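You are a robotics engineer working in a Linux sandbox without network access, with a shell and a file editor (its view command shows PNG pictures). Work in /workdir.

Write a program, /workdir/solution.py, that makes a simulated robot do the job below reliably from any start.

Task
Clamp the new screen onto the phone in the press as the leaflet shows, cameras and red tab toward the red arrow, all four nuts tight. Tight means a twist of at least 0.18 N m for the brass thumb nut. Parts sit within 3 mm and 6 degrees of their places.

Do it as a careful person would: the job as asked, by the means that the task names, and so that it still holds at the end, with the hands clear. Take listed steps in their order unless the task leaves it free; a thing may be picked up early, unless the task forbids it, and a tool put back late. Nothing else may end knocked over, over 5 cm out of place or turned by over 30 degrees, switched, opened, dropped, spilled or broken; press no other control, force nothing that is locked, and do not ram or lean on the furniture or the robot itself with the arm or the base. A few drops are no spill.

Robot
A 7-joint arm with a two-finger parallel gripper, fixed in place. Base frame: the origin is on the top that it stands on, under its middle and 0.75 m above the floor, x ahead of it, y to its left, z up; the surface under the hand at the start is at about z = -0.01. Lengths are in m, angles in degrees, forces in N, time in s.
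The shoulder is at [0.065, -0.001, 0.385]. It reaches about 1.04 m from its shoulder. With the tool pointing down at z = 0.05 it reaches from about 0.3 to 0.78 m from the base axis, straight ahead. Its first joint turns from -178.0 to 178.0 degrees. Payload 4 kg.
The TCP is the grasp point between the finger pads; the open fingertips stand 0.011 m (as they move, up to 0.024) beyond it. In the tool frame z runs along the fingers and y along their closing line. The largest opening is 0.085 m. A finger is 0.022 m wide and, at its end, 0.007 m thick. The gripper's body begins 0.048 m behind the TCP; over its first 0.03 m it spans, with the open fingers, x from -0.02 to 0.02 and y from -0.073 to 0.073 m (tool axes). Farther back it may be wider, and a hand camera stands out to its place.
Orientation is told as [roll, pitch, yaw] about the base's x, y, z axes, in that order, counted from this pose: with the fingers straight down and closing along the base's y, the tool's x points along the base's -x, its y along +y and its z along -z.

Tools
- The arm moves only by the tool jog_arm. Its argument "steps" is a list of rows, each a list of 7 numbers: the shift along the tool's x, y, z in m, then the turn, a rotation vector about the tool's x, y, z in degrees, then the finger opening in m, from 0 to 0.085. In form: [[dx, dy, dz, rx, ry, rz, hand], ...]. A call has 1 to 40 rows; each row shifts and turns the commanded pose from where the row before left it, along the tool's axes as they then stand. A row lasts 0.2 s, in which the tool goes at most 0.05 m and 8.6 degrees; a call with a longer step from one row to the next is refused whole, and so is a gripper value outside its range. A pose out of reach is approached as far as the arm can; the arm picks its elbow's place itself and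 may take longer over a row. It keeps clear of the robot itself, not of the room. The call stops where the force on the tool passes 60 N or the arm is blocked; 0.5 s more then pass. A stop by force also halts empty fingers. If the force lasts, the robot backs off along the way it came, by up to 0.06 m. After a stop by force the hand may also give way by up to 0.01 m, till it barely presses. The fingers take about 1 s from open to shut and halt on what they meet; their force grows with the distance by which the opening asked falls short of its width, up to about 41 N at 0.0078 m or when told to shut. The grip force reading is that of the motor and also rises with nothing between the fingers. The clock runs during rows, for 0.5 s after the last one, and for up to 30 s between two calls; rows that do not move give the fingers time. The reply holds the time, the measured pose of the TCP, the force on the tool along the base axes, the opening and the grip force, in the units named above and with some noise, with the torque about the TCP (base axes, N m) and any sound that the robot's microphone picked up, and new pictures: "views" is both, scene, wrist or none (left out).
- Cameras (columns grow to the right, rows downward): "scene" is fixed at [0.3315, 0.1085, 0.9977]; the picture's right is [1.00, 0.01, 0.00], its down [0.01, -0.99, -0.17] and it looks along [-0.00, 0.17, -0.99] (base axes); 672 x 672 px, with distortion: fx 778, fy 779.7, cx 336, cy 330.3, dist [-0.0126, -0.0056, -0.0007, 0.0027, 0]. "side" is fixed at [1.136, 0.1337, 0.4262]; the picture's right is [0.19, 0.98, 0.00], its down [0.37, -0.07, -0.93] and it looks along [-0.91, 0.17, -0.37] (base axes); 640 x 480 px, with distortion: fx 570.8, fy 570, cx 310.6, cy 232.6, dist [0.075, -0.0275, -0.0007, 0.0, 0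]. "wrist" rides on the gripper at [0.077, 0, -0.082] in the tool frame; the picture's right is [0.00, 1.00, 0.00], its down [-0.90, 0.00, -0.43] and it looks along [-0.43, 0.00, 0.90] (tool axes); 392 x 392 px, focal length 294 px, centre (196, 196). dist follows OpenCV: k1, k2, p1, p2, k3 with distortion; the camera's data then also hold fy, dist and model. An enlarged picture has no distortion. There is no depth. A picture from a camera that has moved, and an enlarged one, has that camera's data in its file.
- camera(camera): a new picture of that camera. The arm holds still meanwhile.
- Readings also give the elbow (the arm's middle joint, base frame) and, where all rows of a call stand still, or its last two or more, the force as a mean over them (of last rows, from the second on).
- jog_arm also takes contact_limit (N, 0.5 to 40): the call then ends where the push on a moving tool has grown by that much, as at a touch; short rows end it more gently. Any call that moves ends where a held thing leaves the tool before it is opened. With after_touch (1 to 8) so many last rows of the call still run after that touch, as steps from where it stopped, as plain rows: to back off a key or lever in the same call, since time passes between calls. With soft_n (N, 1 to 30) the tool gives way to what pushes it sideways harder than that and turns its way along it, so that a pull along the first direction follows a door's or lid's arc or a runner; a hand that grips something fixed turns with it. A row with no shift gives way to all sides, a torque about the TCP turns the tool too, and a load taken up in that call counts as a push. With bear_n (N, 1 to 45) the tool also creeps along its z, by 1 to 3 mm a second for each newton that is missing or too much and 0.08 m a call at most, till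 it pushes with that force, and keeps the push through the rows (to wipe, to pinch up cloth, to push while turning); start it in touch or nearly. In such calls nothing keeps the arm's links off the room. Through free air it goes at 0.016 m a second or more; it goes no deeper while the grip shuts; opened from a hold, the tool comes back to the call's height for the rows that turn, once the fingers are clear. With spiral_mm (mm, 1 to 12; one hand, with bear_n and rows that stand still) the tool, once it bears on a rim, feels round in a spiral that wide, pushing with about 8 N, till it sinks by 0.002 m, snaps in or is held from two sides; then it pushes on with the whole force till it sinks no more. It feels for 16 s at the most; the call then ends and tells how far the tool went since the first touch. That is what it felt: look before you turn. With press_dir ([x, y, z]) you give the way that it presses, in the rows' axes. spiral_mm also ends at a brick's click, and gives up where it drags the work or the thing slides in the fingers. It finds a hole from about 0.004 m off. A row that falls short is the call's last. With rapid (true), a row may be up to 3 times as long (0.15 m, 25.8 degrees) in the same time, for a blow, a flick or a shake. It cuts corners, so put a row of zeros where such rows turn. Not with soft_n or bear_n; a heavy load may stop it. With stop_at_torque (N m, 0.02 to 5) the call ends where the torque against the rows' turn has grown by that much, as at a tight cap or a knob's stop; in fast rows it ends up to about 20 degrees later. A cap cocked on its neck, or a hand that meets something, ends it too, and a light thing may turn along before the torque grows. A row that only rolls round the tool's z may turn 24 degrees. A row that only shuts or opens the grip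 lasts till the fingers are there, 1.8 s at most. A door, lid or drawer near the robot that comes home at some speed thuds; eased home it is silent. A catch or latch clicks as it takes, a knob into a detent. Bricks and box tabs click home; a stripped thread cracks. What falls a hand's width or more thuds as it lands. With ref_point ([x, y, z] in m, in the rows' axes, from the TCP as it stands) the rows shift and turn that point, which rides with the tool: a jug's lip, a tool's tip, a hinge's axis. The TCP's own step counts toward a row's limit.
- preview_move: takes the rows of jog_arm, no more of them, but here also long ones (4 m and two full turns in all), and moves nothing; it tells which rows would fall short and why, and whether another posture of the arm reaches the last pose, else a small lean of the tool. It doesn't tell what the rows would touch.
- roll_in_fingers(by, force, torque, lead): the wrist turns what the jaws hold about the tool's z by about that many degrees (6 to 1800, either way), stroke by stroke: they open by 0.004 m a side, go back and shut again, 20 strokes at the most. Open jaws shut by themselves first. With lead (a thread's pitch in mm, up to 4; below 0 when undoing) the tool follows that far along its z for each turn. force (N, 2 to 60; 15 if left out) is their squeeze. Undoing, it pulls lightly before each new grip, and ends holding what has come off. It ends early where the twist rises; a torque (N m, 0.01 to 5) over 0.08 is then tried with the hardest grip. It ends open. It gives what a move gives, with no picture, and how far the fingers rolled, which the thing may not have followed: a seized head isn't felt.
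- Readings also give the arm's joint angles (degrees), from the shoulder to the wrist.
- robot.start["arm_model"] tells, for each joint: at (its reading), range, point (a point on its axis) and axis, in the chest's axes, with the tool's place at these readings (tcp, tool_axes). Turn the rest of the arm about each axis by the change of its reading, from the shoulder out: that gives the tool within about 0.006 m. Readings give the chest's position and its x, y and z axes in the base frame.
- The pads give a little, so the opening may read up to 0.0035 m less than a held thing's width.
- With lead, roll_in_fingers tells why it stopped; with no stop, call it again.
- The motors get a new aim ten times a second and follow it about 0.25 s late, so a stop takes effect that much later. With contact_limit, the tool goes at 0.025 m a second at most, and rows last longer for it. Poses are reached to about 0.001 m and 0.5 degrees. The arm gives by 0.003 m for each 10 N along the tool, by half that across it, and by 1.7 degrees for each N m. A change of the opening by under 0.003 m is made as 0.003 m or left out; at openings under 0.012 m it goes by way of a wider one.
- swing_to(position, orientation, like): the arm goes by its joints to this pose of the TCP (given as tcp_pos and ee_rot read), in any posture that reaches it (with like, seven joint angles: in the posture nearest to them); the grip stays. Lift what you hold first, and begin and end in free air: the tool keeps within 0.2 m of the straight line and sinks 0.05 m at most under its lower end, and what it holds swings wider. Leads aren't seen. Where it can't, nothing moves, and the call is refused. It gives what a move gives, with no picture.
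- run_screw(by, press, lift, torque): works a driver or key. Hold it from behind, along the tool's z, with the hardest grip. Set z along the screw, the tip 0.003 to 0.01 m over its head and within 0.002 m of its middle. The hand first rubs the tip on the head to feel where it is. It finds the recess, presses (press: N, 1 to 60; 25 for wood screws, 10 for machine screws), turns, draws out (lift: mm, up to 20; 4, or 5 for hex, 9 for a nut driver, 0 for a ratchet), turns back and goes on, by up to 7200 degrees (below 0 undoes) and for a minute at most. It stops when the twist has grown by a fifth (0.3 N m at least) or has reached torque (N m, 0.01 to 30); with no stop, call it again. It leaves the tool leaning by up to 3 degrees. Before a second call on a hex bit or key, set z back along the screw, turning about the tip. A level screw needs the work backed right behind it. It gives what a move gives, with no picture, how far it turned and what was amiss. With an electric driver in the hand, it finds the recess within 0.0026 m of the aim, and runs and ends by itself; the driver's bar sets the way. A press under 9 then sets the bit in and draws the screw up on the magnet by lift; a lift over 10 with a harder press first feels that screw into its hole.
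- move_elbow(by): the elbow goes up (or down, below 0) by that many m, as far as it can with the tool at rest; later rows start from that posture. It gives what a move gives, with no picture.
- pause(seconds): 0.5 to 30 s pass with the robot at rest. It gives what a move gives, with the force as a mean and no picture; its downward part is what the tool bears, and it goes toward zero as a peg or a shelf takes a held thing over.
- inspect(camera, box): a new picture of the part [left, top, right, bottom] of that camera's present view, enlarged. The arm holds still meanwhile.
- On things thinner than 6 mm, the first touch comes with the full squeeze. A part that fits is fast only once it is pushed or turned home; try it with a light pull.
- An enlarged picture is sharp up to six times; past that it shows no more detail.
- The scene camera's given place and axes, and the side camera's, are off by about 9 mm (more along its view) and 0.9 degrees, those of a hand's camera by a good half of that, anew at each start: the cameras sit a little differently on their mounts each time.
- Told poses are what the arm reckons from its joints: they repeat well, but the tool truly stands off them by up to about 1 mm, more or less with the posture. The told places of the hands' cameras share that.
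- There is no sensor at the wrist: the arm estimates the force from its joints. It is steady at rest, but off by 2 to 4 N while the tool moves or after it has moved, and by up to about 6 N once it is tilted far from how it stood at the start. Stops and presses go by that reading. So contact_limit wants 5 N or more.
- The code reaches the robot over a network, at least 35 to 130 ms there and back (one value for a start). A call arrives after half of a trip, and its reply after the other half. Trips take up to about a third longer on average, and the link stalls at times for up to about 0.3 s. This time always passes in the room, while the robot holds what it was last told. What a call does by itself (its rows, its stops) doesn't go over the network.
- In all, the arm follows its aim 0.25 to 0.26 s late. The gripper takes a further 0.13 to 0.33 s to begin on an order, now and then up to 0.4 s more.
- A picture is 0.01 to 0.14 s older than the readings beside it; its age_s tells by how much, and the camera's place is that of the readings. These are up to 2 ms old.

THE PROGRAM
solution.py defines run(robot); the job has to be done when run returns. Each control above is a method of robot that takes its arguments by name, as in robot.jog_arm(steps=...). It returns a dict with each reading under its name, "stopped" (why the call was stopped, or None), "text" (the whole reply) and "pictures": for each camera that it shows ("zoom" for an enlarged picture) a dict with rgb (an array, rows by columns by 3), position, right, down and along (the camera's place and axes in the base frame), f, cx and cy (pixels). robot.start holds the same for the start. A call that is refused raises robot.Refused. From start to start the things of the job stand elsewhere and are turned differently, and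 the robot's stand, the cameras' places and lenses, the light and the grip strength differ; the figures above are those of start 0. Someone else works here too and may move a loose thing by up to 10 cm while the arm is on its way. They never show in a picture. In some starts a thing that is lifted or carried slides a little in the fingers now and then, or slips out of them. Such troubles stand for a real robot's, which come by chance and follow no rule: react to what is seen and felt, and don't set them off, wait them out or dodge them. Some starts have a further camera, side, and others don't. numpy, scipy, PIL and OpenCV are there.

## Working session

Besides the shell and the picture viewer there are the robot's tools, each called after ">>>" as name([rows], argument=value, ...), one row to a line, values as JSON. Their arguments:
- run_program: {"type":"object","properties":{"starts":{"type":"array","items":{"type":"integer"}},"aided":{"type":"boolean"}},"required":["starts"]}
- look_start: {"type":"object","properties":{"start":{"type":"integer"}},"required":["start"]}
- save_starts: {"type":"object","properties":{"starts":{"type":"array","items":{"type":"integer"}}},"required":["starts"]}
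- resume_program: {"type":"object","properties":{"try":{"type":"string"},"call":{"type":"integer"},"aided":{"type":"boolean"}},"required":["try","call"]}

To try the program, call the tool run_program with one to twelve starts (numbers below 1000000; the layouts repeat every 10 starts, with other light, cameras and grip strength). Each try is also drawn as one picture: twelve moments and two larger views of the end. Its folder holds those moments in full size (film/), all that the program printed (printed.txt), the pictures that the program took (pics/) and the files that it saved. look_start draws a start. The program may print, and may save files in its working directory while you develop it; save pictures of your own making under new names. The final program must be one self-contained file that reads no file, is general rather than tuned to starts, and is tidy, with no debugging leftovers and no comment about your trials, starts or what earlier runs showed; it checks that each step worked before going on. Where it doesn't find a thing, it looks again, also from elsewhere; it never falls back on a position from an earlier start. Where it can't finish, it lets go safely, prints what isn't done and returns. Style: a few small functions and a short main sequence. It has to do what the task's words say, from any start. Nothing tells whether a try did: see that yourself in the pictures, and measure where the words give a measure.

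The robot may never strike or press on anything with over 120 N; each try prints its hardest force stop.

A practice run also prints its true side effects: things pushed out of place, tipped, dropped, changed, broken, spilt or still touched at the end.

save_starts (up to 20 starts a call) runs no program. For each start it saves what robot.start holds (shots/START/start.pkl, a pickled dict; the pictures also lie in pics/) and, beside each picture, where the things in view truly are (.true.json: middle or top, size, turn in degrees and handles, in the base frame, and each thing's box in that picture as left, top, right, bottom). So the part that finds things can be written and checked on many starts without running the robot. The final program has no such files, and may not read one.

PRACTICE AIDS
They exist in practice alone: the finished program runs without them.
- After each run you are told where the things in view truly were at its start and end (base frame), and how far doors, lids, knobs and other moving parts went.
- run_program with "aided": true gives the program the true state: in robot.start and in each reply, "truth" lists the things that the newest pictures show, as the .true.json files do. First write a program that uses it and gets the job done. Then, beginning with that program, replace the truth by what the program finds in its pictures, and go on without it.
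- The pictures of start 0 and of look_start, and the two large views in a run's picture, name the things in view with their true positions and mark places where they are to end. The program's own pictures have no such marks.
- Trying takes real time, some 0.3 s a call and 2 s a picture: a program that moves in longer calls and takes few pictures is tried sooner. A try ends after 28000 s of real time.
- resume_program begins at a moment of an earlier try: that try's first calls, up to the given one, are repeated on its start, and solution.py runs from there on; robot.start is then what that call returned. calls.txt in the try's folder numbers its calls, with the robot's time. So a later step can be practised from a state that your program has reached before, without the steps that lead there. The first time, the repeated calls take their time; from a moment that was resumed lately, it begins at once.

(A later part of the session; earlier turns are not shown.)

```bash
cd /workdir && ls && cat build.sh && wc -l src/*.py && cat src/g_bench.py
```

```text
__pycache__
after.py
arm0.py
arm1.py
ba0.py
build.sh
cfg.py
cfg.sh
cfgall.py
debug.py
dev.py
e1.py
e2.py
ed.py
exp.py
fits.py
gather.py
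held.py
inject.py
inject2.py
inject3.py
inject4.py
inject5.py
inject6.py
ins.py
k.py
laps.py
lf.sh
lg.sh
lib.py
looks.py
mosaic.py
moved.py
nd.py
p1.py
pics
resume.py
ri.sh
rs.sh
rsall.py
runs
sheet.py
short.py
shots
slips.py
sm.sh
solution.py
src
src_017
src_025
src_031
src_041
src_048
src_055
src_063
src_077
src_082
src_083
src_087
start0
t1.py
t10.py
t2.py
t20.py
t21.py
t22.py
t23.py
t24.py
t25.py
t26.py
t27.py
t28.py
t29.py
t3.py
t30.py
t31.py
t32.py
t33.py
t34.py
t35.py
t36.py
t37.py
t38.py
t39.py
t4.py
t40.py
t41.py
t42.py
t43.py
t44.py
t45.py
t46.py
t47.py
t48.py
t49.py
t5.py
t50.py
t51.py
t52.py
t53.py
t54.py
t55.py
t56.py
t57.py
t58.py
t6.py
t60.py
t61.py
t62.py
t63.py
t64.py
t65.py
t66.py
t67.py
t68.py
t7.py
t70.py
t71.npz
t71.py
t72.py
t73.py
t74.py
t75.py
t76.py
t8.py
t9.py
t_model.py
t_press.py
tq.py
v
vac.py
#!/bin/sh
cd /workdir; cat src/[a-z]_*.py "$@" > solution.py; python3 -m py_compile solution.py && wc -l solution.py
   78 src/a_geometry.py
   88 src/b_models.py
  157 src/c_vision.py
  148 src/d_parts.py
  147 src/e_arm.py
   89 src/f_press.py
  583 src/g_bench.py
 1290 total


# ---------------------------------------------------------------- finding and taking parts

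LOOKOUTS = [(-0.21, -0.02), (0, -0.13), (0, 0.1), (0.22, -0.03)]    # in the press's frame
LEAFLET_Y = 0.18                                                    # the leaflet stands beyond
MAT = 0.002                                                         # thickness of the mats under the rails
STAND_X, STAND_Y = 0.145, 0.23                                      # the robot's stand overhangs the table so far
FALLEN_TILTS = [(0, 0), (13, 0), (-13, 0), (26, 0), (-26, 0), (0, 25), (0, -25)]    # pitch, roll
FALLEN_LIFTS = range(-10, 60, 13)                                   # mm
CLOSE_TILTS = [(0, 0), (6, 0), (-6, 0), (0, 12), (0, -12), (12, 0), (-12, 0), (0, 24), (0, -24)]
GRASP_SHIFTS = [(0, 0), (0, 5), (0, 10), (10, 10), (-12, 0), (18, 15), (-25, 0), (20, 25), (30, 0), (-40, 0),
                (45, 10), (45, 25)]                                 # mm along the part, lean
NUT_SHIFTS = [(0, 0), (0, 12), (-6, 0), (6, 0)]


class Bench:
    """The press and what is known of the things round it."""

    def __init__(self, arm, press):
        self.arm, self.press = arm, press
        self.table = press[2, 3] - BED_HEIGHT
        self.clear = self.table + 0.13          # a height at which the tool passes over everything
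        self.latest = press @ frame(x=-0.1)     # where the next search begins
        self.fitted = []                        # kind and pose of each part that is in its place
        self.vacated = {}                       # for each flat part, the pose in which it first lay on its rails
        self.missed = []                        # where the present part could not be taken
        self.felt = []                          # where the fingertips met something as they went for it

    def travel(self, goal):
        self.arm.travel(goal, self.clear)

    def laid_out_height(self, kind):
        return self.table + kind.rest + kind.thickness

    def is_laid_out(self, kind, pose):
        return abs(pose[2, 3] - self.laid_out_height(kind)) < 7 * MM and tilt_of(pose) < 5

    def bite(self, kind, pose):
        """How deep to take a part: one that lies on other things by its own sides only, deeper after a miss."""
        if kind is TUMBLED_BAR and self.misses_at(pose) % 2 == 0:
            return kind.thickness - BAR.rest - MM       # with the fingertips just clear of any rail
        if pose[2, 3] < self.laid_out_height(kind) + 3 * MM:
            return kind.bite
        return min(kind.bite, max(kind.thickness, 6 * MM) + (2.5 * self.misses_at(pose) - 0.5) * MM)

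    def is_loose(self, kind, pose, margin=6 * MM):
        """Whether a pose is that of a part over the table, and neither fitted nor drawn on the leaflet."""
        return (pose is not None and (inv(self.press) @ pose)[1, 3] < LEAFLET_Y
                and corners(kind, pose)[:, 2].min() > self.table - margin
                and not any(other is kind and apart(pose, place) < 0.012 for other, place in self.fitted))

    def misses_at(self, pose):
        return sum(apart(pose, other) < 0.015 for other in self.missed)

    def obstacles(self):
        """Points on the press, on the fitted parts and on what the fingertips have met."""
        return np.vstack([carry(self.press, STUD_POINTS), carry(self.press, PRESS_EDGES[:, :3]), *self.felt,
                          *(carry(pose, kind.edges[:, :3]) for kind, pose in self.fitted)])


def corners(kind, pose):
    return box_corners(pose, kind.length / 2, kind.width / 2)


def under_stand(kind, pose):
    ends = corners(kind, pose)
    x, y, _ = np.linspace(ends[:2], ends[2:]).T
    return np.any((x < STAND_X) & (np.abs(y) < STAND_Y))


def outward(pose, by):
    """A pose shifted straight away from the robot."""
    return frame(*by * pose[:2, 3] / np.linalg.norm(pose[:2, 3])) @ pose


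def look_closely(arm, kind, guess):
    """The pose of a part that lies near a guess, or None, from a new enlarged picture."""
    view = arm.close_view(raised(guess, 4 * MM), kind.length / 2 + 0.02, kind.width / 2 + 0.02)
    if kind is TUMBLED_BAR:
        return next(iter(red_strips(view, guess, 0.03)), None)
    level, level_share = fit_part(view, kind, [raised(levelled(guess), z * MM) for z in (0, -3, 3)], askew=False)
    if level_share > 0.85:
        return level
    pose, share = fit_part(view, kind, [raised(guess, z * MM) @ frame(0, 0, 0, 0, *tilt)
                                        for tilt in CLOSE_TILTS for z in (0, 6, -6, 12, 18)], askew=True)
    if level_share > max(kind.least_share + 0.05, share - 0.08):
        return level
    return pose if share > kind.least_share else None


def look_around(bench, fallen):
    """Pictures from one lookout after another, each with its spot and whether to heed fallen parts in it."""
    arm = bench.arm
    spots = sorted((bench.press @ frame(*spot) for spot in LOOKOUTS), key=lambda spot: apart(spot, bench.latest))
    if fallen:
        spots.insert(0, frame(*bench.latest[:2, 3], bench.press[2, 3], yaw_of(bench.press)))
    arm.rise(bench.clear)
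    arm.straighten()
    for turn, spot in itertools.product((0, 35, -35), spots):
        lookout = viewpoint(spot, yaw_of(spot) + turn, 0.29)
        if arm.reaches(lookout):
            bench.travel(lookout)
            yield arm.view(), spot, fallen or turn != 0


def search(bench, kind, fallen):
    """Poses of the loose parts of a kind, the least missed and nearest first, from the first lookout that shows any."""
    for view, spot, thorough in look_around(bench, fallen):
        centre, radius = at_height(spot, bench.laid_out_height(kind)), 0.25 if kind is NUT else 0.2
        for lies in [(), (FALLEN_TILTS, FALLEN_LIFTS)][:1 + thorough]:
            exact = [look_closely(bench.arm, kind, pose) for pose in locate(view, kind, centre, radius, *lies)
                     if bench.is_loose(kind, pose, margin=0.02)]
            found = [pose for pose in exact if bench.is_loose(kind, pose) and bench.misses_at(pose) < 8]
            if found:
                return sorted(found, key=lambda pose: (bench.misses_at(pose), apart(pose, bench.press)))
    return []


def grasp(kind, turn=0, offset=0, lean=0, bite=None):
    """The tool's pose in a part's frame, turned, shifted along the part (mm) and leaning toward the camera."""
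    depth = (bite or kind.bite) - 0.011 * np.sin(np.radians(abs(lean)))
    return (frame(yaw=turn) @ frame(x=offset * MM, z=-depth, pitch=lean)
            @ frame(z=fingertip_lead(kind.width)) @ DOWNWARD)


def suits_press(hold):
    """Whether fingers that hold a part so pass between the studs."""
    return np.abs(carry(inv(hold), [[0, 0, 0.02], [0, 0, -0.03]])[:, 0]).max() < 0.013


def crowding(kind, part, way, points):
    """How much of the open hand's breadth, in 4 mm slices, meets the points as it is lowered round a part."""
    x, y, z = carry(inv(part @ way), points).T
    height = fingertip_lead(kind.width) - z
    beyond = np.abs(y) - kind.width / 2
    least_bite = min(kind.thickness - 2.5 * MM, 6 * MM)
    met = ((carry(inv(part), points)[:, 2] > -least_bite) & (height > 0) & (beyond > -4 * MM)
           & (beyond < np.interp(height, [0, 0.02, 0.045], [0.0135, 0.018, 0.041]))
           & (np.abs(x) < np.interp(height, [0.035, 0.045], [0.016, 0.023])))
    return len(np.unique(x[met] // (4 * MM)))


def clears_leaflet(bench, tool):
    return carry(inv(bench.press) @ tool, [0.1, 0, -0.08])[1] < LEAFLET_Y + 0.02


def within_reach(bench, tool):
    """Whether the tool can be lowered to a pose, with a margin downward and toward the robot's base."""
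    return bench.arm.reaches(at_height(tool, bench.clear), tool, raised(outward(tool, -4 * MM), -4 * MM))


def choose_grasp(bench, kind, part, others):
    """The least crowded, most central, upright and untwisted way to take a part that the arm has room for."""
    turns = sorted(range(0, 360, 15), key=lambda turn: abs(wrap(yaw_of(part) + turn - yaw_of(bench.press))))
    if kind in (NUT, TUMBLED_NUT):
        choices = sorted(((turn, offset, lean) for offset, lean in NUT_SHIFTS for turn in turns),
                         key=lambda choice: kind is TUMBLED_NUT and choice[0] % 90 > 0)
    else:
        choices = [(turn, offset, lean) for turn in turns if turn % 180 == 0 for offset, lean in GRASP_SHIFTS]
    ways = [grasp(kind, *choice, bench.bite(kind, part)) for choice in choices]
    neighbours = np.reshape([carry(other, kind.edges[:, :3]) for other in others], (-1, 3))
    for way in sorted(ways, key=lambda way: (crowding(kind, part, way, neighbours), not suits_press(inv(way)))):
        if (not crowding(kind, part, way, bench.obstacles()) and clears_leaflet(bench, part @ way)
                and within_reach(bench, part @ way)):
            return way
    bench.felt = []
    raise Trouble(f"the {kind.name} is out of reach")


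def hover_over(bench, kind, part, others):
    """Bring the open hand over a part and measure it from there; returns its pose and the grasp."""
    if bench.is_laid_out(kind, part):
        part = at_height(levelled(part), bench.laid_out_height(kind))
    for _ in range(3):
        way = choose_grasp(bench, kind, part, others)
        if kind is NUT:
            turn = frame(yaw=yaw_of(way))
            part, way = part @ turn, inv(turn) @ way
        bench.travel(part @ frame(z=kind.bite + 0.02) @ way)
        if kind is TUMBLED_NUT:
            return part, way                # its silhouette tells less from here than from the lookout
        guess, part = part, look_closely(bench.arm, kind, part)
        if not bench.is_loose(kind, part):
            break
        if np.abs(corners(kind, part) - corners(kind, guess)).max() < 4 * MM:
            return part, way
    raise Trouble(f"the {kind.name} is not where it was seen")


def make_room(bench, kind, part, way):
    """Run the open fingers gently in from a part's end, which pushes back a neighbour that lies too close."""
    arm, lift = bench.arm, bench.bite(kind, part) - 6 * MM
    path = [part @ frame(x=np.sign(way[0, 3]) * out, z=lift + up) @ way
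            for out, up in ((0.04, 0.025), (0.04, 0), (-0.005, 0))]
    if arm.reaches(*path) and not all(arm.lower(tool, force=11) for tool in path):
        arm.rise(path[0][2, 3])


def reach_down(bench, kind, part, way):
    """Feel with the open fingers how deep they can go round a part; returns the grasp that this allows."""
    arm = bench.arm
    swing = fingertip_lead(kind.width) - fingertip_lead(arm.opening)
    arm.move(part @ frame(z=kind.bite + 0.004) @ way, step=0.01)
    if not arm.lower(part @ frame(z=-swing) @ way):
        short = (inv(part) @ arm.pose)[2, 3] - way[2, 3] + swing + 0.5 * MM
        if short > bench.bite(kind, part) - 1.5 * MM:
            tips = arm.pose @ frame(z=fingertip_lead(arm.opening))
            bench.felt += [box_corners(tips, along, arm.opening / 2) for along in (0, 0.022)]
            raise Trouble(f"the fingers met something on the way to the {kind.name}")
        way = frame(z=max(0, short)) @ way
    arm.move(part @ way)
    return way


def pick_up(bench, kind, part, others):
    """Take a part and lift it a little, out from under the robot's stand; returns its pose in the tool frame."""
    arm = bench.arm
    arm.opening = kind.width + 2 * kind.play + MM
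    part, way = hover_over(bench, kind, part, others)
    if (bench.felt or others) and abs(way[0, 3]) > 0.035:
        make_room(bench, kind, part, way)
    way = reach_down(bench, kind, part, way)
    arm.grip(0)
    if not arm.holds(kind):
        raise Trouble(f"the fingers missed the {kind.name}")
    if kind.width == PLATE.width and bench.is_laid_out(kind, part):
        bench.vacated.setdefault(kind, part)
    hold = inv(way) @ frame(x=-(inv(part) @ arm.pose @ inv(way))[0, 3])
    if under_stand(kind, part):
        arm.rise(arm.aim[2, 3] + 0.02)
        part = arm.aim @ hold
        while under_stand(kind, part):
            part = outward(part, 0.01)
        arm.move(part @ inv(hold), step=0.015)
    return hold


def take(bench, kind, part, *others):
    """Pick a part up, keeping count of the misses."""
    try:
        hold = pick_up(bench, kind, part, others)
    finally:
        bench.missed.append(part)
    bench.missed, bench.felt = [], []
    return hold


def let_go(bench):
    bench.arm.release()
    bench.arm.rise(bench.clear)


def put_down(bench, kind):
    """Lower what the fingers hold till it rests on something, and let go."""
    if bench.arm.holds(kind):
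        bench.arm.lower(at_height(bench.arm.aim, bench.table), step=3 * MM)
    let_go(bench)


def go_aside(bench, kind, hold, source):
    """Carry the held part over vacated rails where it can be taken by its middle, else over where it lay."""
    rails = (raised(pose, kind.thickness - other.thickness) @ frame(yaw=turn)
             for other, pose in reversed(bench.vacated.items()) if kind is not NUT for turn in (0, 180))
    spot = next((spot for spot in rails if not under_stand(kind, spot) and within_reach(bench, spot @ inv(hold))
                 and within_reach(bench, spot @ grasp(kind, lean=5))), source)
    bench.travel(raised(spot @ inv(hold), 0.015))


def set_down_tipped(bench, upright):
    """Set down what the leaning hand holds, draw the fingers out along themselves and bring them upright."""
    arm = bench.arm
    arm.lower(at_height(arm.aim, bench.table), step=3 * MM)
    arm.release()
    arm.move(arm.aim @ frame(z=-0.03), step=0.01)
    arm.move(raised(upright, 0.02))
    bench.latest = upright


def lay_flat(bench, bar):
    """Lay a tumbled bar on vacated rails; one that is held on its edge is tipped over as it is set down."""
    arm = bench.arm
    hold = take(bench, TUMBLED_BAR, bar)
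    go_aside(bench, TUMBLED_BAR, hold, arm.pose @ hold)
    upright = arm.aim
    if arm.reading["width"] < TUMBLED_BAR.width:
        tipped = sorted((upright @ hold @ frame(roll=roll) @ inv(hold) for roll in (40, -40)),
                        key=lambda tool: (inv(bench.press) @ tool)[1, 3])
        arm.move(next((tool for tool in tipped if arm.reaches(tool, raised(tool, -0.02))), upright))
    set_down_tipped(bench, upright)


def right_bar(bench):
    """Look where a bar was lost; true if it leaned or lay on its edge beside the press, and was laid down anew."""
    for view, spot, _ in itertools.islice(look_around(bench, fallen=True), 1):
        for bar in red_strips(view, at_height(spot, bench.laid_out_height(TUMBLED_BAR)), 0.2):
            if apart(bar, bench.press) > 0.09 and bench.is_loose(TUMBLED_BAR, bar) and bench.misses_at(bar) < 6:
                seen = look_closely(bench.arm, BAR, bar)
                if seen is None or tilt_of(seen) > 5 or bench.misses_at(bar) > 1:
                    lay_flat(bench, bar)
                    return True
    return False


def tipping_poses(bench, hold):
    """Tool poses between vacated rails: to lay the held nut down, to take it across its head, and to tip it."""
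    for rails in sorted(bench.vacated.values(), key=lambda pose: (inv(bench.press) @ pose)[1, 3]):
        spot = frame(*rails[:2, 3], bench.laid_out_height(TUMBLED_NUT) + MAT, yaw_of(bench.press) + 90)
        poses = [spot @ way for way in (inv(hold), grasp(TUMBLED_NUT, lean=15), grasp(TUMBLED_NUT, lean=-58))]
        if (not under_stand(PLATE, spot) and clears_leaflet(bench, poses[1])
                and bench.arm.reaches(at_height(poses[0], bench.clear), *poses)):
            return poses
    raise Trouble("there is no room to stand a nut up")


def tip_nut(bench, nut):
    """Tip a nut from its head onto its side, or from its side onto its boss."""
    arm = bench.arm
    laid, across, tipped = tipping_poses(bench, take(bench, TUMBLED_NUT, nut))
    bench.travel(raised(laid, 0.015))
    put_down(bench, TUMBLED_NUT)
    arm.opening = NUT.width + 0.012
    bench.travel(raised(across, 0.03))
    arm.lower(across)
    arm.grip(0)
    arm.move(raised(across, 0.02), step=0.01)
    arm.move(raised(tipped, 0.02))
    set_down_tipped(bench, raised(across, 0.02))


def supported(bench, view, pose):
    """A pose seen as if on the table, brought up its line of sight if the pressure plate or the bed lies there."""
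    for half_sizes, height in (((0.062, 0.029), STACK_TOP), ((0.09, 0.064), 0)):
        lifted, = along_sight(view, pose, [(BED_HEIGHT + height) / MM])
        if np.all(np.abs(inv(bench.press) @ lifted)[:2, 3] < half_sizes):
            return lifted
    return pose


def find_tumbled_nut(bench):
    """The pose of the loose nut, on its side or its head, that lies nearest to the latest mishap, or None."""
    arm = bench.arm
    for view, spot, _ in look_around(bench, fallen=True):
        for guess in sorted(brass_spots(view, at_height(spot, bench.laid_out_height(TUMBLED_NUT)), 0.2),
                            key=lambda guess: apart(guess, bench.latest)):
            guess = supported(bench, view, guess)
            if bench.is_loose(NUT, guess) and all(
                    view.apart(guess, place) > 0.02 for kind, place in bench.fitted if kind is NUT):
                lookout = viewpoint(guess, yaw_of(guess), 0.25)
                if arm.reaches(lookout):
                    bench.travel(lookout)
                nut = match_tumbled_nut(arm.close_view(guess, 0.045, 0.045), guess)
                if nut is not None:
                    return nut
    return None


def right_nut(bench):
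    """True if a tumbled nut was found and tipped toward upright."""
    nut = find_tumbled_nut(bench)
    if nut is not None:
        tip_nut(bench, nut)
    return nut is not None


# ---------------------------------------------------------------- putting parts in the press

NUDGES = [(0, 0), (0, 0), (-1, 0), (1, 0), (0, 1), (0, -1), (-2, 0), (2, 0)]    # in steps of 0.8 mm


def measure_hold(arm, kind, hold, least_share=0.55):
    """A held part's pose in the tool frame: it can slide and swing between the flat fingers."""
    if not arm.holds(kind):
        raise Trouble(f"the {kind.name} slipped out")
    view = arm.close_view(arm.pose @ hold, kind.length / 2 + 0.016, kind.width / 2 + 0.016)
    edges = HELD_CUSHION_EDGES if kind is CUSHION else kind.edges
    squeeze = arm.reading["width"] / kind.width if kind in (CUSHION, PAD) else 1
    guesses = [arm.pose @ hold @ frame(z=z * MM, pitch=pitch)
               for pitch in ([0] if kind is NUT else [0, 6, -6, 12, -12, 18, -18]) for z in (0, -4, -8, 4)]
    seen, share = best_fit(view, guesses, edges * [1, squeeze, 1, 1, 1, 1],
                           [3, 0.7, 5, *([0.02, 0.02] if kind is NUT else [0.3, 3]), 0.02])
    if share < least_share:
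        raise Trouble(f"the {kind.name} has shifted in the fingers")
    return inv(arm.pose) @ seen


def easiest(bench, kind, hold, place):
    """Of the ways round that a part may lie in its place, the one that twists the wrist least."""
    turns = {NUT: range(0, 360, 90), PHONE: [0], SCREEN: [0]}.get(kind, [0, 180])
    return min((place @ frame(yaw=turn) for turn in turns),
               key=lambda pose: abs(bench.arm.wrist_angle(pose @ inv(hold))))


def bring_over(bench, kind, hold, place):
    """Carry the held part over its place, low: flat parts come in between the studs if they can."""
    arm = bench.arm
    x = (inv(bench.press) @ arm.pose @ hold)[0, 3]
    if kind in (BAR, NUT) or abs(x) < 0.13:
        over = at_height(place, bench.press[2, 3] + STUD_TOP + 0.018 + kind.thickness) @ inv(hold)
        arm.travel(over, max(over[2, 3], arm.aim[2, 3] + 0.03))
    else:
        over = at_height(place, bench.press[2, 3] + GUIDE_TOP + 0.015 + kind.thickness) @ inv(hold)
        arm.travel(frame(*np.sign(x) * 0.13 * bench.press[:3, 0]) @ over, over[2, 3])
        arm.move(over, rest=1)


def insert(bench, kind, hold, place):
    """Lower the held part between the guides or over the studs, till it or the fingertips land."""
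    arm = bench.arm
    rim = bench.press[2, 3] + (STUD_TOP if kind in (BAR, NUT) else GUIDE_TOP)
    for nudge in NUDGES:
        hold = measure_hold(arm, kind, hold)
        if not suits_press(hold):
            raise Trouble(f"the {kind.name} has shifted in the fingers")
        goal = place @ frame(*np.multiply(nudge, 0.8 * MM))
        arm.move(at_height(goal, rim + kind.thickness + 4 * MM) @ inv(hold), step=0.01)
        arm.lower(raised(goal, -1.5 * MM) @ inv(hold), step=2.5 * MM, force=9)
        hold = measure_hold(arm, kind, hold, least_share=0)     # down here the guides hide much of it
        heights = corners(kind, arm.pose @ hold)[:, 2]
        tips_below = max(0, fingertip_lead(kind.width) - hold[2, 3] - kind.thickness)
        if heights.max() < place[2, 3] + tips_below + 3 * MM and np.ptp(heights) < 5 * MM:
            return
        arm.rise(arm.aim[2, 3] + rim + kind.thickness + 8 * MM - heights.min())
    raise Trouble(f"the {kind.name} does not go in")


def carry_in(bench, kind, place, part, *others):
    """One try at bringing a part to its place."""
    hold = take(bench, kind, part, *others)
    source = bench.arm.pose @ hold
    try:
        if not suits_press(hold):
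            raise Trouble(f"the {kind.name} could not be taken by its middle")
        place = easiest(bench, kind, hold, place)
        bring_over(bench, kind, hold, place)
        insert(bench, kind, hold, place)
    except Trouble:
        if bench.arm.holds(kind):
            go_aside(bench, kind, measure_hold(bench.arm, kind, hold), source)
        raise
    let_go(bench)


def look_at(bench, kind, place):
    """The pose of the part in or near a place, or None, as seen from above."""
    bench.travel(frame(*place[:2, 3], bench.clear, yaw_of(bench.arm.aim)) @ DOWNWARD)
    return look_closely(bench.arm, kind, place)


def is_seated(kind, part, place):
    return (part is not None and apart(part, place) < 3 * MM
            and np.abs(corners(kind, part) - corners(kind, place)).max() < 3.5 * MM)


def find_next(bench, kind, astray, retrying):
    """The poses of the parts to go for; none if a tumbled one has just been turned and has to be sought anew."""
    if astray is not None and bench.misses_at(astray) < 3:
        return [astray]
    if kind is BAR and retrying and right_bar(bench):
        return []
    if kind is NUT and len(bench.missed) % 4 == 3 and right_nut(bench):
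        return []
    parts = search(bench, kind, fallen=retrying)
    if parts or kind is NUT and right_nut(bench):
        return parts
    raise Lost(f"no loose {kind.name} was found")


def fit(bench, kind, place):
    """Bring a part to its place, beginning anew after a miss or a slip."""
    astray, reason = None, f"the {kind.name} does not come upright"
    for attempt in range(16):
        try:
            parts, astray = find_next(bench, kind, astray, retrying=attempt > 0), None
            if not parts:
                continue
            bench.latest = parts[0]
            carry_in(bench, kind, place, *parts)
            reason = f"the {kind.name} is not seated"
        except Lost:
            raise
        except Trouble as trouble:
            reason = trouble
            put_down(bench, kind)
        stopped_at = bench.arm.pose
        astray = look_at(bench, kind, place) if apart(stopped_at, place) < 0.06 else None
        if is_seated(kind, astray, place):
            bench.fitted.append((kind, place))
            return
        bench.latest = stopped_at
    raise Trouble(reason)


# ---------------------------------------------------------------- turning the nuts

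TORQUE = 0.3            # N m, with a margin over the 0.18 asked for
LESSER_TORQUE = 0.25    # for a grip so weak that it slips before it reaches that


def met_torque(stop):
    """Whether a roll ended at the torque asked for, or slipped at one that is safely enough."""
    slipped_at = re.search(r"([\d.]+) N m", stop)
    return "torque asked for" in stop or bool(slipped_at) and float(slipped_at[1]) >= 0.22


def turn_nut(bench, nut, by, squeeze, torque=TORQUE):
    """Turn the nut at a pose clockwise by an angle or until it is tight; true if it is."""
    arm = bench.arm
    arm.opening = NUT.width + 0.012
    way = raised(grasp(NUT), 2 * MM)
    bench.travel(raised(nut @ way, 0.02))
    turned, stop = 0.0, ""
    while by - turned > 20 and not stop:
        if not arm.lower(raised(frame(*nut[:3, 3], yaw_of(arm.aim)), -turned / 360 * PITCH * MM) @ way):
            raise Trouble("the fingers met something on the way to a nut")
        arm.take(arm.robot.roll_in_fingers(by=min(1800, by - turned), force=squeeze, torque=torque, lead=PITCH))
        arm.aim, arm.opening = arm.pose, arm.reading["width"]
        turned, stop = turned + max(20, arm.reading["fingers rolled"]), arm.reading["stopped"] or ""
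    arm.rise(bench.clear)
    return met_torque(stop)


def tighten_all(bench, nuts):
    """Go round the nuts at least three times, since each one eases the others, till all have been tight twice."""
    times_tight = np.zeros(len(nuts))
    for lap in range(7):
        torque = TORQUE if lap < 3 else LESSER_TORQUE
        times_tight += [turn_nut(bench, nut, 300 if times else 700, squeeze=60, torque=torque)
                        for nut, times in zip(nuts, times_tight)]
        if lap >= 2 and times_tight.min() >= 2:
            return
    raise Trouble("the nuts do not come tight")


# ---------------------------------------------------------------- the job

def assemble(arm, to_do):
    press = measure_press(arm, search_press(arm))
    bench = Bench(arm, press)
    height = 0.0
    for kind in (CUSHION, PHONE, SCREEN, PAD, PLATE):
        height += kind.thickness
        fit(bench, kind, press @ frame(z=height))
        to_do.pop(0)
    height += BAR.thickness
    for x in (STUD_X, -STUD_X):
        fit(bench, BAR, press @ frame(x=x, z=height, yaw=90))
    to_do.pop(0)
    nuts = []
    free_run = (THREAD_START - height) / MM / PITCH * 360
    for side, extra in ((1, -180), (-1, 180)):
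        for x in (side * STUD_X, -side * STUD_X):
            place = press @ frame(x, side * STUD_Y, THREAD_START + NUT.thickness)
            fit(bench, NUT, place)
            turn_nut(bench, place, free_run + extra, squeeze=15)
            nuts.append(at_height(place, press[2, 3] + height + NUT.thickness))
    to_do.pop(0)
    tighten_all(bench, nuts)
    bench.travel(viewpoint(press, yaw_of(press), 0.22))
    if not all(is_seated(NUT, look_closely(arm, NUT, nut), nut) for nut in nuts):
        raise Trouble("a nut is tight but not down on its bar")
    to_do.pop(0)


def withdraw(arm):
    """Set down whatever the fingers still hold, and take the hand away upward."""
    with contextlib.suppress(Trouble, arm.robot.Refused):
        if arm.opening == 0 and arm.reading["width"] > 5 * MM:
            arm.lower(raised(arm.aim, -0.15), step=3 * MM)
        arm.release()
        arm.rise(0.2)


def run(robot):
    to_do = ["cushion", "phone", "screen", "pad", "plate", "bars", "nuts", "tightening"]
    arm = Arm(robot)
    try:
        assemble(arm, to_do)
    except (Trouble, robot.Refused) as trouble:
        withdraw(arm)
        print(f"Stopped because {trouble}. Not done: {', '.join(to_do)}.")
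    else:
        print("The screen is clamped and all four nuts are tight.")
```

```bash
cd /workdir && cat src/d_parts.py src/e_arm.py
```

```text
# ---------------------------------------------------------------- recognising the parts

def peaks(score, least):
    """Row and column of each local maximum of a map."""
    return np.argwhere((score >= cv2.dilate(score, np.ones((9, 9), np.uint8))) & (score > least))


def rectangles(view, kind, centre, tilt, radius):
    """Scored poses round a centre, tilted as given, where all four sides of a part lie on edges."""
    step = 2 * MM
    length, width = kind.length / step, kind.width / step
    for yaw in range(0, 180, 3):
        pose = centre @ frame(0, 0, 0, yaw, *tilt)
        rgb, places = view.plan(pose, radius + kind.length / 2, radius + kind.length / 2, step)
        across, along = (np.nan_to_num(np.linalg.norm(slope, axis=2))
                         for slope in np.gradient(np.sqrt(rgb + 10), axis=(0, 1)))
        ends = cv2.blur(np.tanh(2 * np.maximum(along - across, 0)), (1, round(0.8 * width) | 1))
        sides = cv2.blur(np.tanh(2 * np.maximum(across - along, 0)), (round(0.9 * length) | 1, 1))
        score = np.prod([shift(ends, (0, sign * length / 2), order=1) * shift(sides, (sign * width / 2, 0), order=1)
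                         for sign in (1, -1)], axis=0) ** 0.25
        for row, column in peaks(score, 0.5):
            yield score[row, column], frame(*places[row, column] - pose[:3, 3]) @ pose


def holes(view, centre, radius):
    """Scored poses round a centre where a spot like a nut's hole is darker than the whole ring about it."""
    rgb, places = view.plan(centre, radius + 0.03, radius + 0.03, MM)
    shade = cv2.blur(np.log(np.nan_to_num(rgb[..., 1]) + 10), (3, 3))
    distance = np.hypot(*np.mgrid[-9:10, -9:10])
    score = cv2.erode(shade, np.uint8((6 < distance) & (distance < 9))) - shade
    for row, column in peaks(score, 0.3):
        yield score[row, column], frame(*places[row, column], yaw_of(centre))


def red_strips(view, centre, radius):
    """Level poses round a centre of the red patches as long as a bar, whichever of its faces they show."""
    red = is_red(view.plan(centre, radius + 0.08, radius + 0.08, MM)[0])
    return [pose for pose, length, width in oblongs(red, centre, MM)
            if 0.09 < length < 0.15 and 0.006 < width < 0.035 and apart(pose, centre) < radius]


def brass_map(view, centre, radius, step, bulk):
    """Where a plan is yellower than the bulk of it (in per cent), from 0 to 1, and the places of its cells."""
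    rgb, places = view.plan(centre, radius, radius, step)
    yellow = (rgb[..., 1] - rgb[..., 2]) / (rgb[..., 1] + rgb[..., 2] + 10)
    return np.nan_to_num(np.clip((yellow - np.nanpercentile(yellow, bulk) - 0.03) / 0.08, 0, 1)), places


def brass_spots(view, centre, radius):
    """Level poses round a centre of the brass patches about as large as a nut."""
    brass, places = brass_map(view, centre, radius, 2 * MM, bulk=96)
    score = cv2.GaussianBlur(brass, (0, 0), 3) - cv2.GaussianBlur(brass, (0, 0), 9)
    return [frame(*places[row, column], yaw_of(centre)) for row, column in peaks(score, 0.18)]


def match_tumbled_nut(view, guess):
    """The level pose, x from boss to head, of the tumbled nut whose silhouette fits the brass near a guess, or None."""
    step, best, best_score = 0.5 * MM, None, 0.6
    brass, places = brass_map(view, guess, 0.044, step, bulk=80)
    sight = carry(inv(guess), view.pose[:3, 3])
    for yaw, pitch in [(0, 180), *itertools.product(range(0, 360, 10), [90])]:
        solids = carry(frame(yaw=yaw, pitch=pitch), NUT_SOLIDS)
        depths = solids[..., 2:].min() + TUMBLED_NUT.thickness - solids[..., 2:]
        silhouette = np.zeros((97, 97), np.float32)
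        for solid in solids[..., :2] + depths * sight[:2] / sight[2]:
            cv2.fillConvexPoly(silhouette, cv2.convexHull(np.int32(solid / step + 48.5)), 1)
        _, score, _, (column, row) = cv2.minMaxLoc(cv2.matchTemplate(brass, silhouette, cv2.TM_CCOEFF_NORMED))
        if score > best_score:
            best, best_score = frame(*places[row + 48, column + 48], yaw_of(guess) + yaw), score
    return best


def shows_boss(view, nut, brightness):
    """Whether a close picture has an edge where a nut's face is plain, unless the nut lies on its head."""
    contrast = find_edges(view, nut, arc(0, 0, 8, 24), 2 * MM)[3]
    return view.pixel_at(nut) < 0.55 * MM and np.sum(contrast > 0.15 * (brightness + 20)) > 4


def shows_lenses(view, pose):
    shade = view.plan(pose, 0.06, 0.028, MM)[0].mean(axis=2)
    spots = cv2.blur(shade, (13, 13)) / (cv2.blur(shade, (5, 5)) + 10)
    spots = cv2.dilate(spots, np.ones((7, 7), np.uint8))
    return sum(spots[round(y) + 28, round(x) + 60] > 1.3 for x, y, _ in PHONE_LENSES) >= 2


def looks_like(view, kind, pose):
    """Whether the face at a pose has the part's colours and marks, the right way round."""
    face = view.plan(pose, kind.length / 2 - 4 * MM, kind.width / 2 - 4 * MM, MM)[0]
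    if np.isfinite(face).mean() < 0.8:
        return False
    colour = red, green, blue = np.nanmedian(face, axis=(0, 1))
    if kind is BAR:
        return is_red(colour)
    if kind is NUT:
        hole = view.plan(pose, 1.5 * MM, 1.5 * MM, MM)[0] - colour
        return (green > 0.58 * red and blue < 0.85 * green and np.abs(hole).mean() > 0.13 * colour.mean()
                and not shows_boss(view, pose, colour.mean()))
    if kind is PHONE:
        return shows_lenses(view, pose)
    grey = 0.65 < (blue + 5) / (red + 5) < 1.6
    tabs = [is_red(view.plan(end @ SCREEN_TAB, 4 * MM, 7 * MM, MM)[0]).mean() > 0.4
            for end in (pose, pose @ frame(yaw=180))]
    if kind is SCREEN:
        return grey and tabs[0] and not tabs[1]
    shade = cv2.GaussianBlur(np.log(face.mean(axis=2) + 20), (0, 0), 1.5)
    if any(tabs) or np.mean(np.hypot(*np.gradient(shade)) > 0.04) > 0.1:
        return False
    if kind is PAD:
        wood_grain = max(np.mean(np.abs(np.diff(cv2.blur(way, (31, 1)), 2, axis=0)) > 0.002)
                         for way in (shade, shade.T))
        return green < 0.8 * red and blue < 0.6 * green and wood_grain < 0.5
    surround = view.plan(pose, kind.length / 2, kind.width / 2 + 8 * MM, MM)[0][[0, 2, -3, -1]]
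    dark = colour.mean() < min(120, 0.82 * np.nanmedian(surround))
    return grey and dark == (kind is CUSHION)


def fit_part(view, kind, guesses, askew):
    """A lying part's pose near one of the guesses and how well it fits; unless askew it keeps their tilt."""
    lean = 5 if askew else 0.02
    give = [5, 5, 5 if askew else 0.5, 0.02 if kind is NUT else 3, lean, lean]
    pose, share = best_fit(view, guesses, kind.edges, give)
    return levelled(pose) if tilt_of(pose) < 2.5 else pose, share if looks_like(view, kind, pose) else 0.0


def locate(view, kind, centre, radius, tilts=((0, 0),), lifts=(0,)):
    """The pose of each part of a kind that a picture shows within a radius of a centre.

    They are sought at the given tilts (pitch, roll) and at the given heights (mm) over the centre.
    """
    guesses = []
    for plane in along_sight(view, centre, lifts):
        guesses += holes(view, plane, radius) if kind is NUT else [
            guess for tilt in tilts for guess in rectangles(view, kind, plane, tilt, radius)]
    fits, overlap = [], 0.8 * kind.width
    for _, guess in sorted(guesses, key=lambda item: -item[0]):
        if len(fits) == 60 or apart(guess, centre) > radius or any(
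                share > 0.85 and view.apart(pose, guess) < overlap for pose, share in fits):
            continue
        ends = [end for end in (guess, guess @ frame(yaw=180)) if looks_like(view, kind, end)]
        if ends:
            fits.append(fit_part(view, kind, ends if kind is PHONE else ends[:1], askew=len(lifts) > 1))
    found = []
    for pose, share in sorted(fits, key=lambda fit: -fit[1]):
        if share > kind.least_share - 0.08 and all(view.apart(other, pose) > overlap for other in found):
            found.append(pose)
    return found


# ---------------------------------------------------------------- the arm

def fingertip_lead(opening):
    """How far the fingertips stand beyond the TCP; they swing forward as they close."""
    return np.sqrt(0.0575 ** 2 - (opening / 2 - 0.0055) ** 2) - 0.033


def bearing(pose):
    """Direction of a pose as seen from the arm's first joint."""
    return np.degrees(np.arctan2(pose[1, 3], pose[0, 3] - 0.06))


def box_corners(pose, half_x, half_y):
    return carry(pose, [[sx * half_x, sy * half_y, 0] for sx in (1, -1) for sy in (1, -1)])


class Arm:
    """Moves by absolute poses and takes pictures with the hand camera."""

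    def __init__(self, robot):
        self.robot = robot
        self.take(robot.start)
        self.aim = self.pose
        self.opening = 0.085
        self.camera = inv(self.pose) @ View(robot.start["pictures"]["wrist"]).told
        self.mount = np.eye(4)

    def take(self, reading):
        self.reading = reading
        roll, pitch, yaw = reading["ee_rot"]
        self.pose = frame(*reading["tcp_pos"], yaw, pitch, roll) @ frame(pitch=180)

    def wrist_angle(self, goal):
        """About where the last joint would stand at a pose."""
        return wrap(self.reading["joint angles"][6] + yaw_of(goal) - bearing(goal)
                    - yaw_of(self.aim) + bearing(self.aim))

    def rows(self, goals, step, degrees=8):
        """Rows that lead through the poses, turning the way that the last joint can go."""
        rows, last = [], self.aim
        for start, goal in zip((self.aim, *goals), goals):
            turn = wrap(yaw_of(goal) - yaw_of(start))
            if abs(turn) > 20:
                turn = self.wrist_angle(goal) - self.wrist_angle(start) + wrap(bearing(goal) - bearing(start))
            lean = Rotation.from_matrix((inv(frame(yaw=turn) @ start) @ goal)[:3, :3]).as_rotvec(degrees=True)
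            way = goal[:3, 3] - start[:3, 3]
            count = 1 + int(max(np.linalg.norm(way) / step, (abs(turn) + np.linalg.norm(lean)) / degrees))
            for share in np.arange(1, count + 1) / count:
                pose = frame(yaw=turn * share) @ start
                pose[:3, :3] = pose[:3, :3] @ Rotation.from_rotvec(lean * share, degrees=True).as_matrix()
                pose[:3, 3] = start[:3, 3] + way * share
                rows.append([*np.concatenate(offset_of(inv(last) @ pose)).tolist(), self.opening])
                last = pose
        return rows

    def reaches(self, *goals):
        return (all(abs(self.wrist_angle(goal)) < 168 for goal in goals)
                and "fall short" not in self.robot.preview_move(steps=self.rows(goals, 0.1, 25))["text"])

    def jog(self, rows, **options):
        for first in range(0, len(rows), 40):
            self.take(self.robot.jog_arm(steps=rows[first:first + 40], views="none", **options))
            if self.reading["stopped"]:
                break

    def is_pushing(self):
        return np.linalg.norm(self.reading["wrist_force"]) > 14

    def attempt(self, goal, step, rest=0, **options):
        """Go straight toward a pose; true if it was reached.

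        Rows count from the commanded pose, which is kept as the aim and eased toward the readings.
        """
        self.jog(self.rows([goal], step) + [[0.0] * 6 + [self.opening]] * rest, **options)
        stopped = self.reading["stopped"]
        aim = at_height(goal, self.pose[2, 3]) if stopped else goal
        miss, turn = offset_of(inv(aim) @ self.pose)
        error = max(np.linalg.norm(miss) / MM, 2 * np.linalg.norm(turn))
        if not stopped and (options and error < 8 or self.is_pushing()):
            self.aim = aim
        else:
            self.aim = aim @ frame(*0.3 * miss, *0.3 * turn[::-1]) if error < 3 else self.pose
        return error < 3 and not stopped

    def move(self, goal, step=0.035, rest=0):
        for _ in range(3):
            if self.attempt(goal, step, rest):
                return
            if self.reading["stopped"] or self.is_pushing():
                break
        raise Trouble(self.reading["stopped"] or "the arm fell short of a pose")

    def lower(self, goal, step=4 * MM, force=6):
        """Go down gently; true if nothing was in the way."""
        return self.attempt(goal, step, contact_limit=force)

    def rise(self, height):
        if self.aim[2, 3] < height - 2 * MM:
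            self.move(at_height(self.aim, height), step=0.02)

    def straighten(self):
        """Return to the plain posture, elbow up, if the arm has wound itself out of it."""
        joints = self.reading["joint angles"]
        if abs(joints[4]) < 90 and abs(joints[2]) > 30:
            self.take(self.robot.move_elbow(by=0.3))
        elif abs(joints[4]) > 90 and self.opening > 0:
            self.rise(0.33)
            heading = float(bearing(self.pose))
            self.take(self.robot.swing_to(position=carry(frame(x=0.06, yaw=heading), [0.4, 0, 0.35]).tolist(),
                                          orientation=[0, 0, wrap(heading + 180)],
                                          like=[heading, 20, 0, 100, 0, 60, 0]))
            self.aim = self.pose

    def travel(self, goal, height):
        """Go to a pose by way of a height that clears everything."""
        self.rise(height)
        self.straighten()
        self.move(at_height(goal, max(height, goal[2, 3])), rest=1)
        if goal[2, 3] < height:
            self.move(goal, step=0.02)

    def grip(self, opening):
        self.opening = opening
        self.jog([[0.0] * 6 + [opening]])

    def release(self):
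        if self.opening == 0:
            self.grip(min(0.085, self.reading["width"] + 0.01))

    def holds(self, kind):
        return self.opening == 0 and abs(self.reading["width"] - kind.width) < kind.play

    def view(self):
        return View(self.robot.camera(camera="wrist")["pictures"]["wrist"], self.mount)

    def close_view(self, pose, half_x, half_y):
        """An enlarged picture of a rectangle round a pose."""
        lens = self.robot.start["pictures"]["wrist"]
        rays = carry(inv(self.pose @ self.camera @ self.mount), box_corners(pose, half_x, half_y))
        pixels = rays[:, :2] / rays[:, 2:] * lens["f"] + [lens["cx"], lens["cy"]]
        full = len(lens["rgb"])
        side = np.clip(np.ptp(pixels, axis=0).max(), full / 6, full - 2)
        corner = np.clip((pixels.min(axis=0) + pixels.max(axis=0) - side) / 2, 0, full - side)
        box = [int(value) for value in (*corner, *(corner + side))]
        return View(self.robot.inspect(camera="wrist", box=box)["pictures"]["zoom"], self.mount)
```

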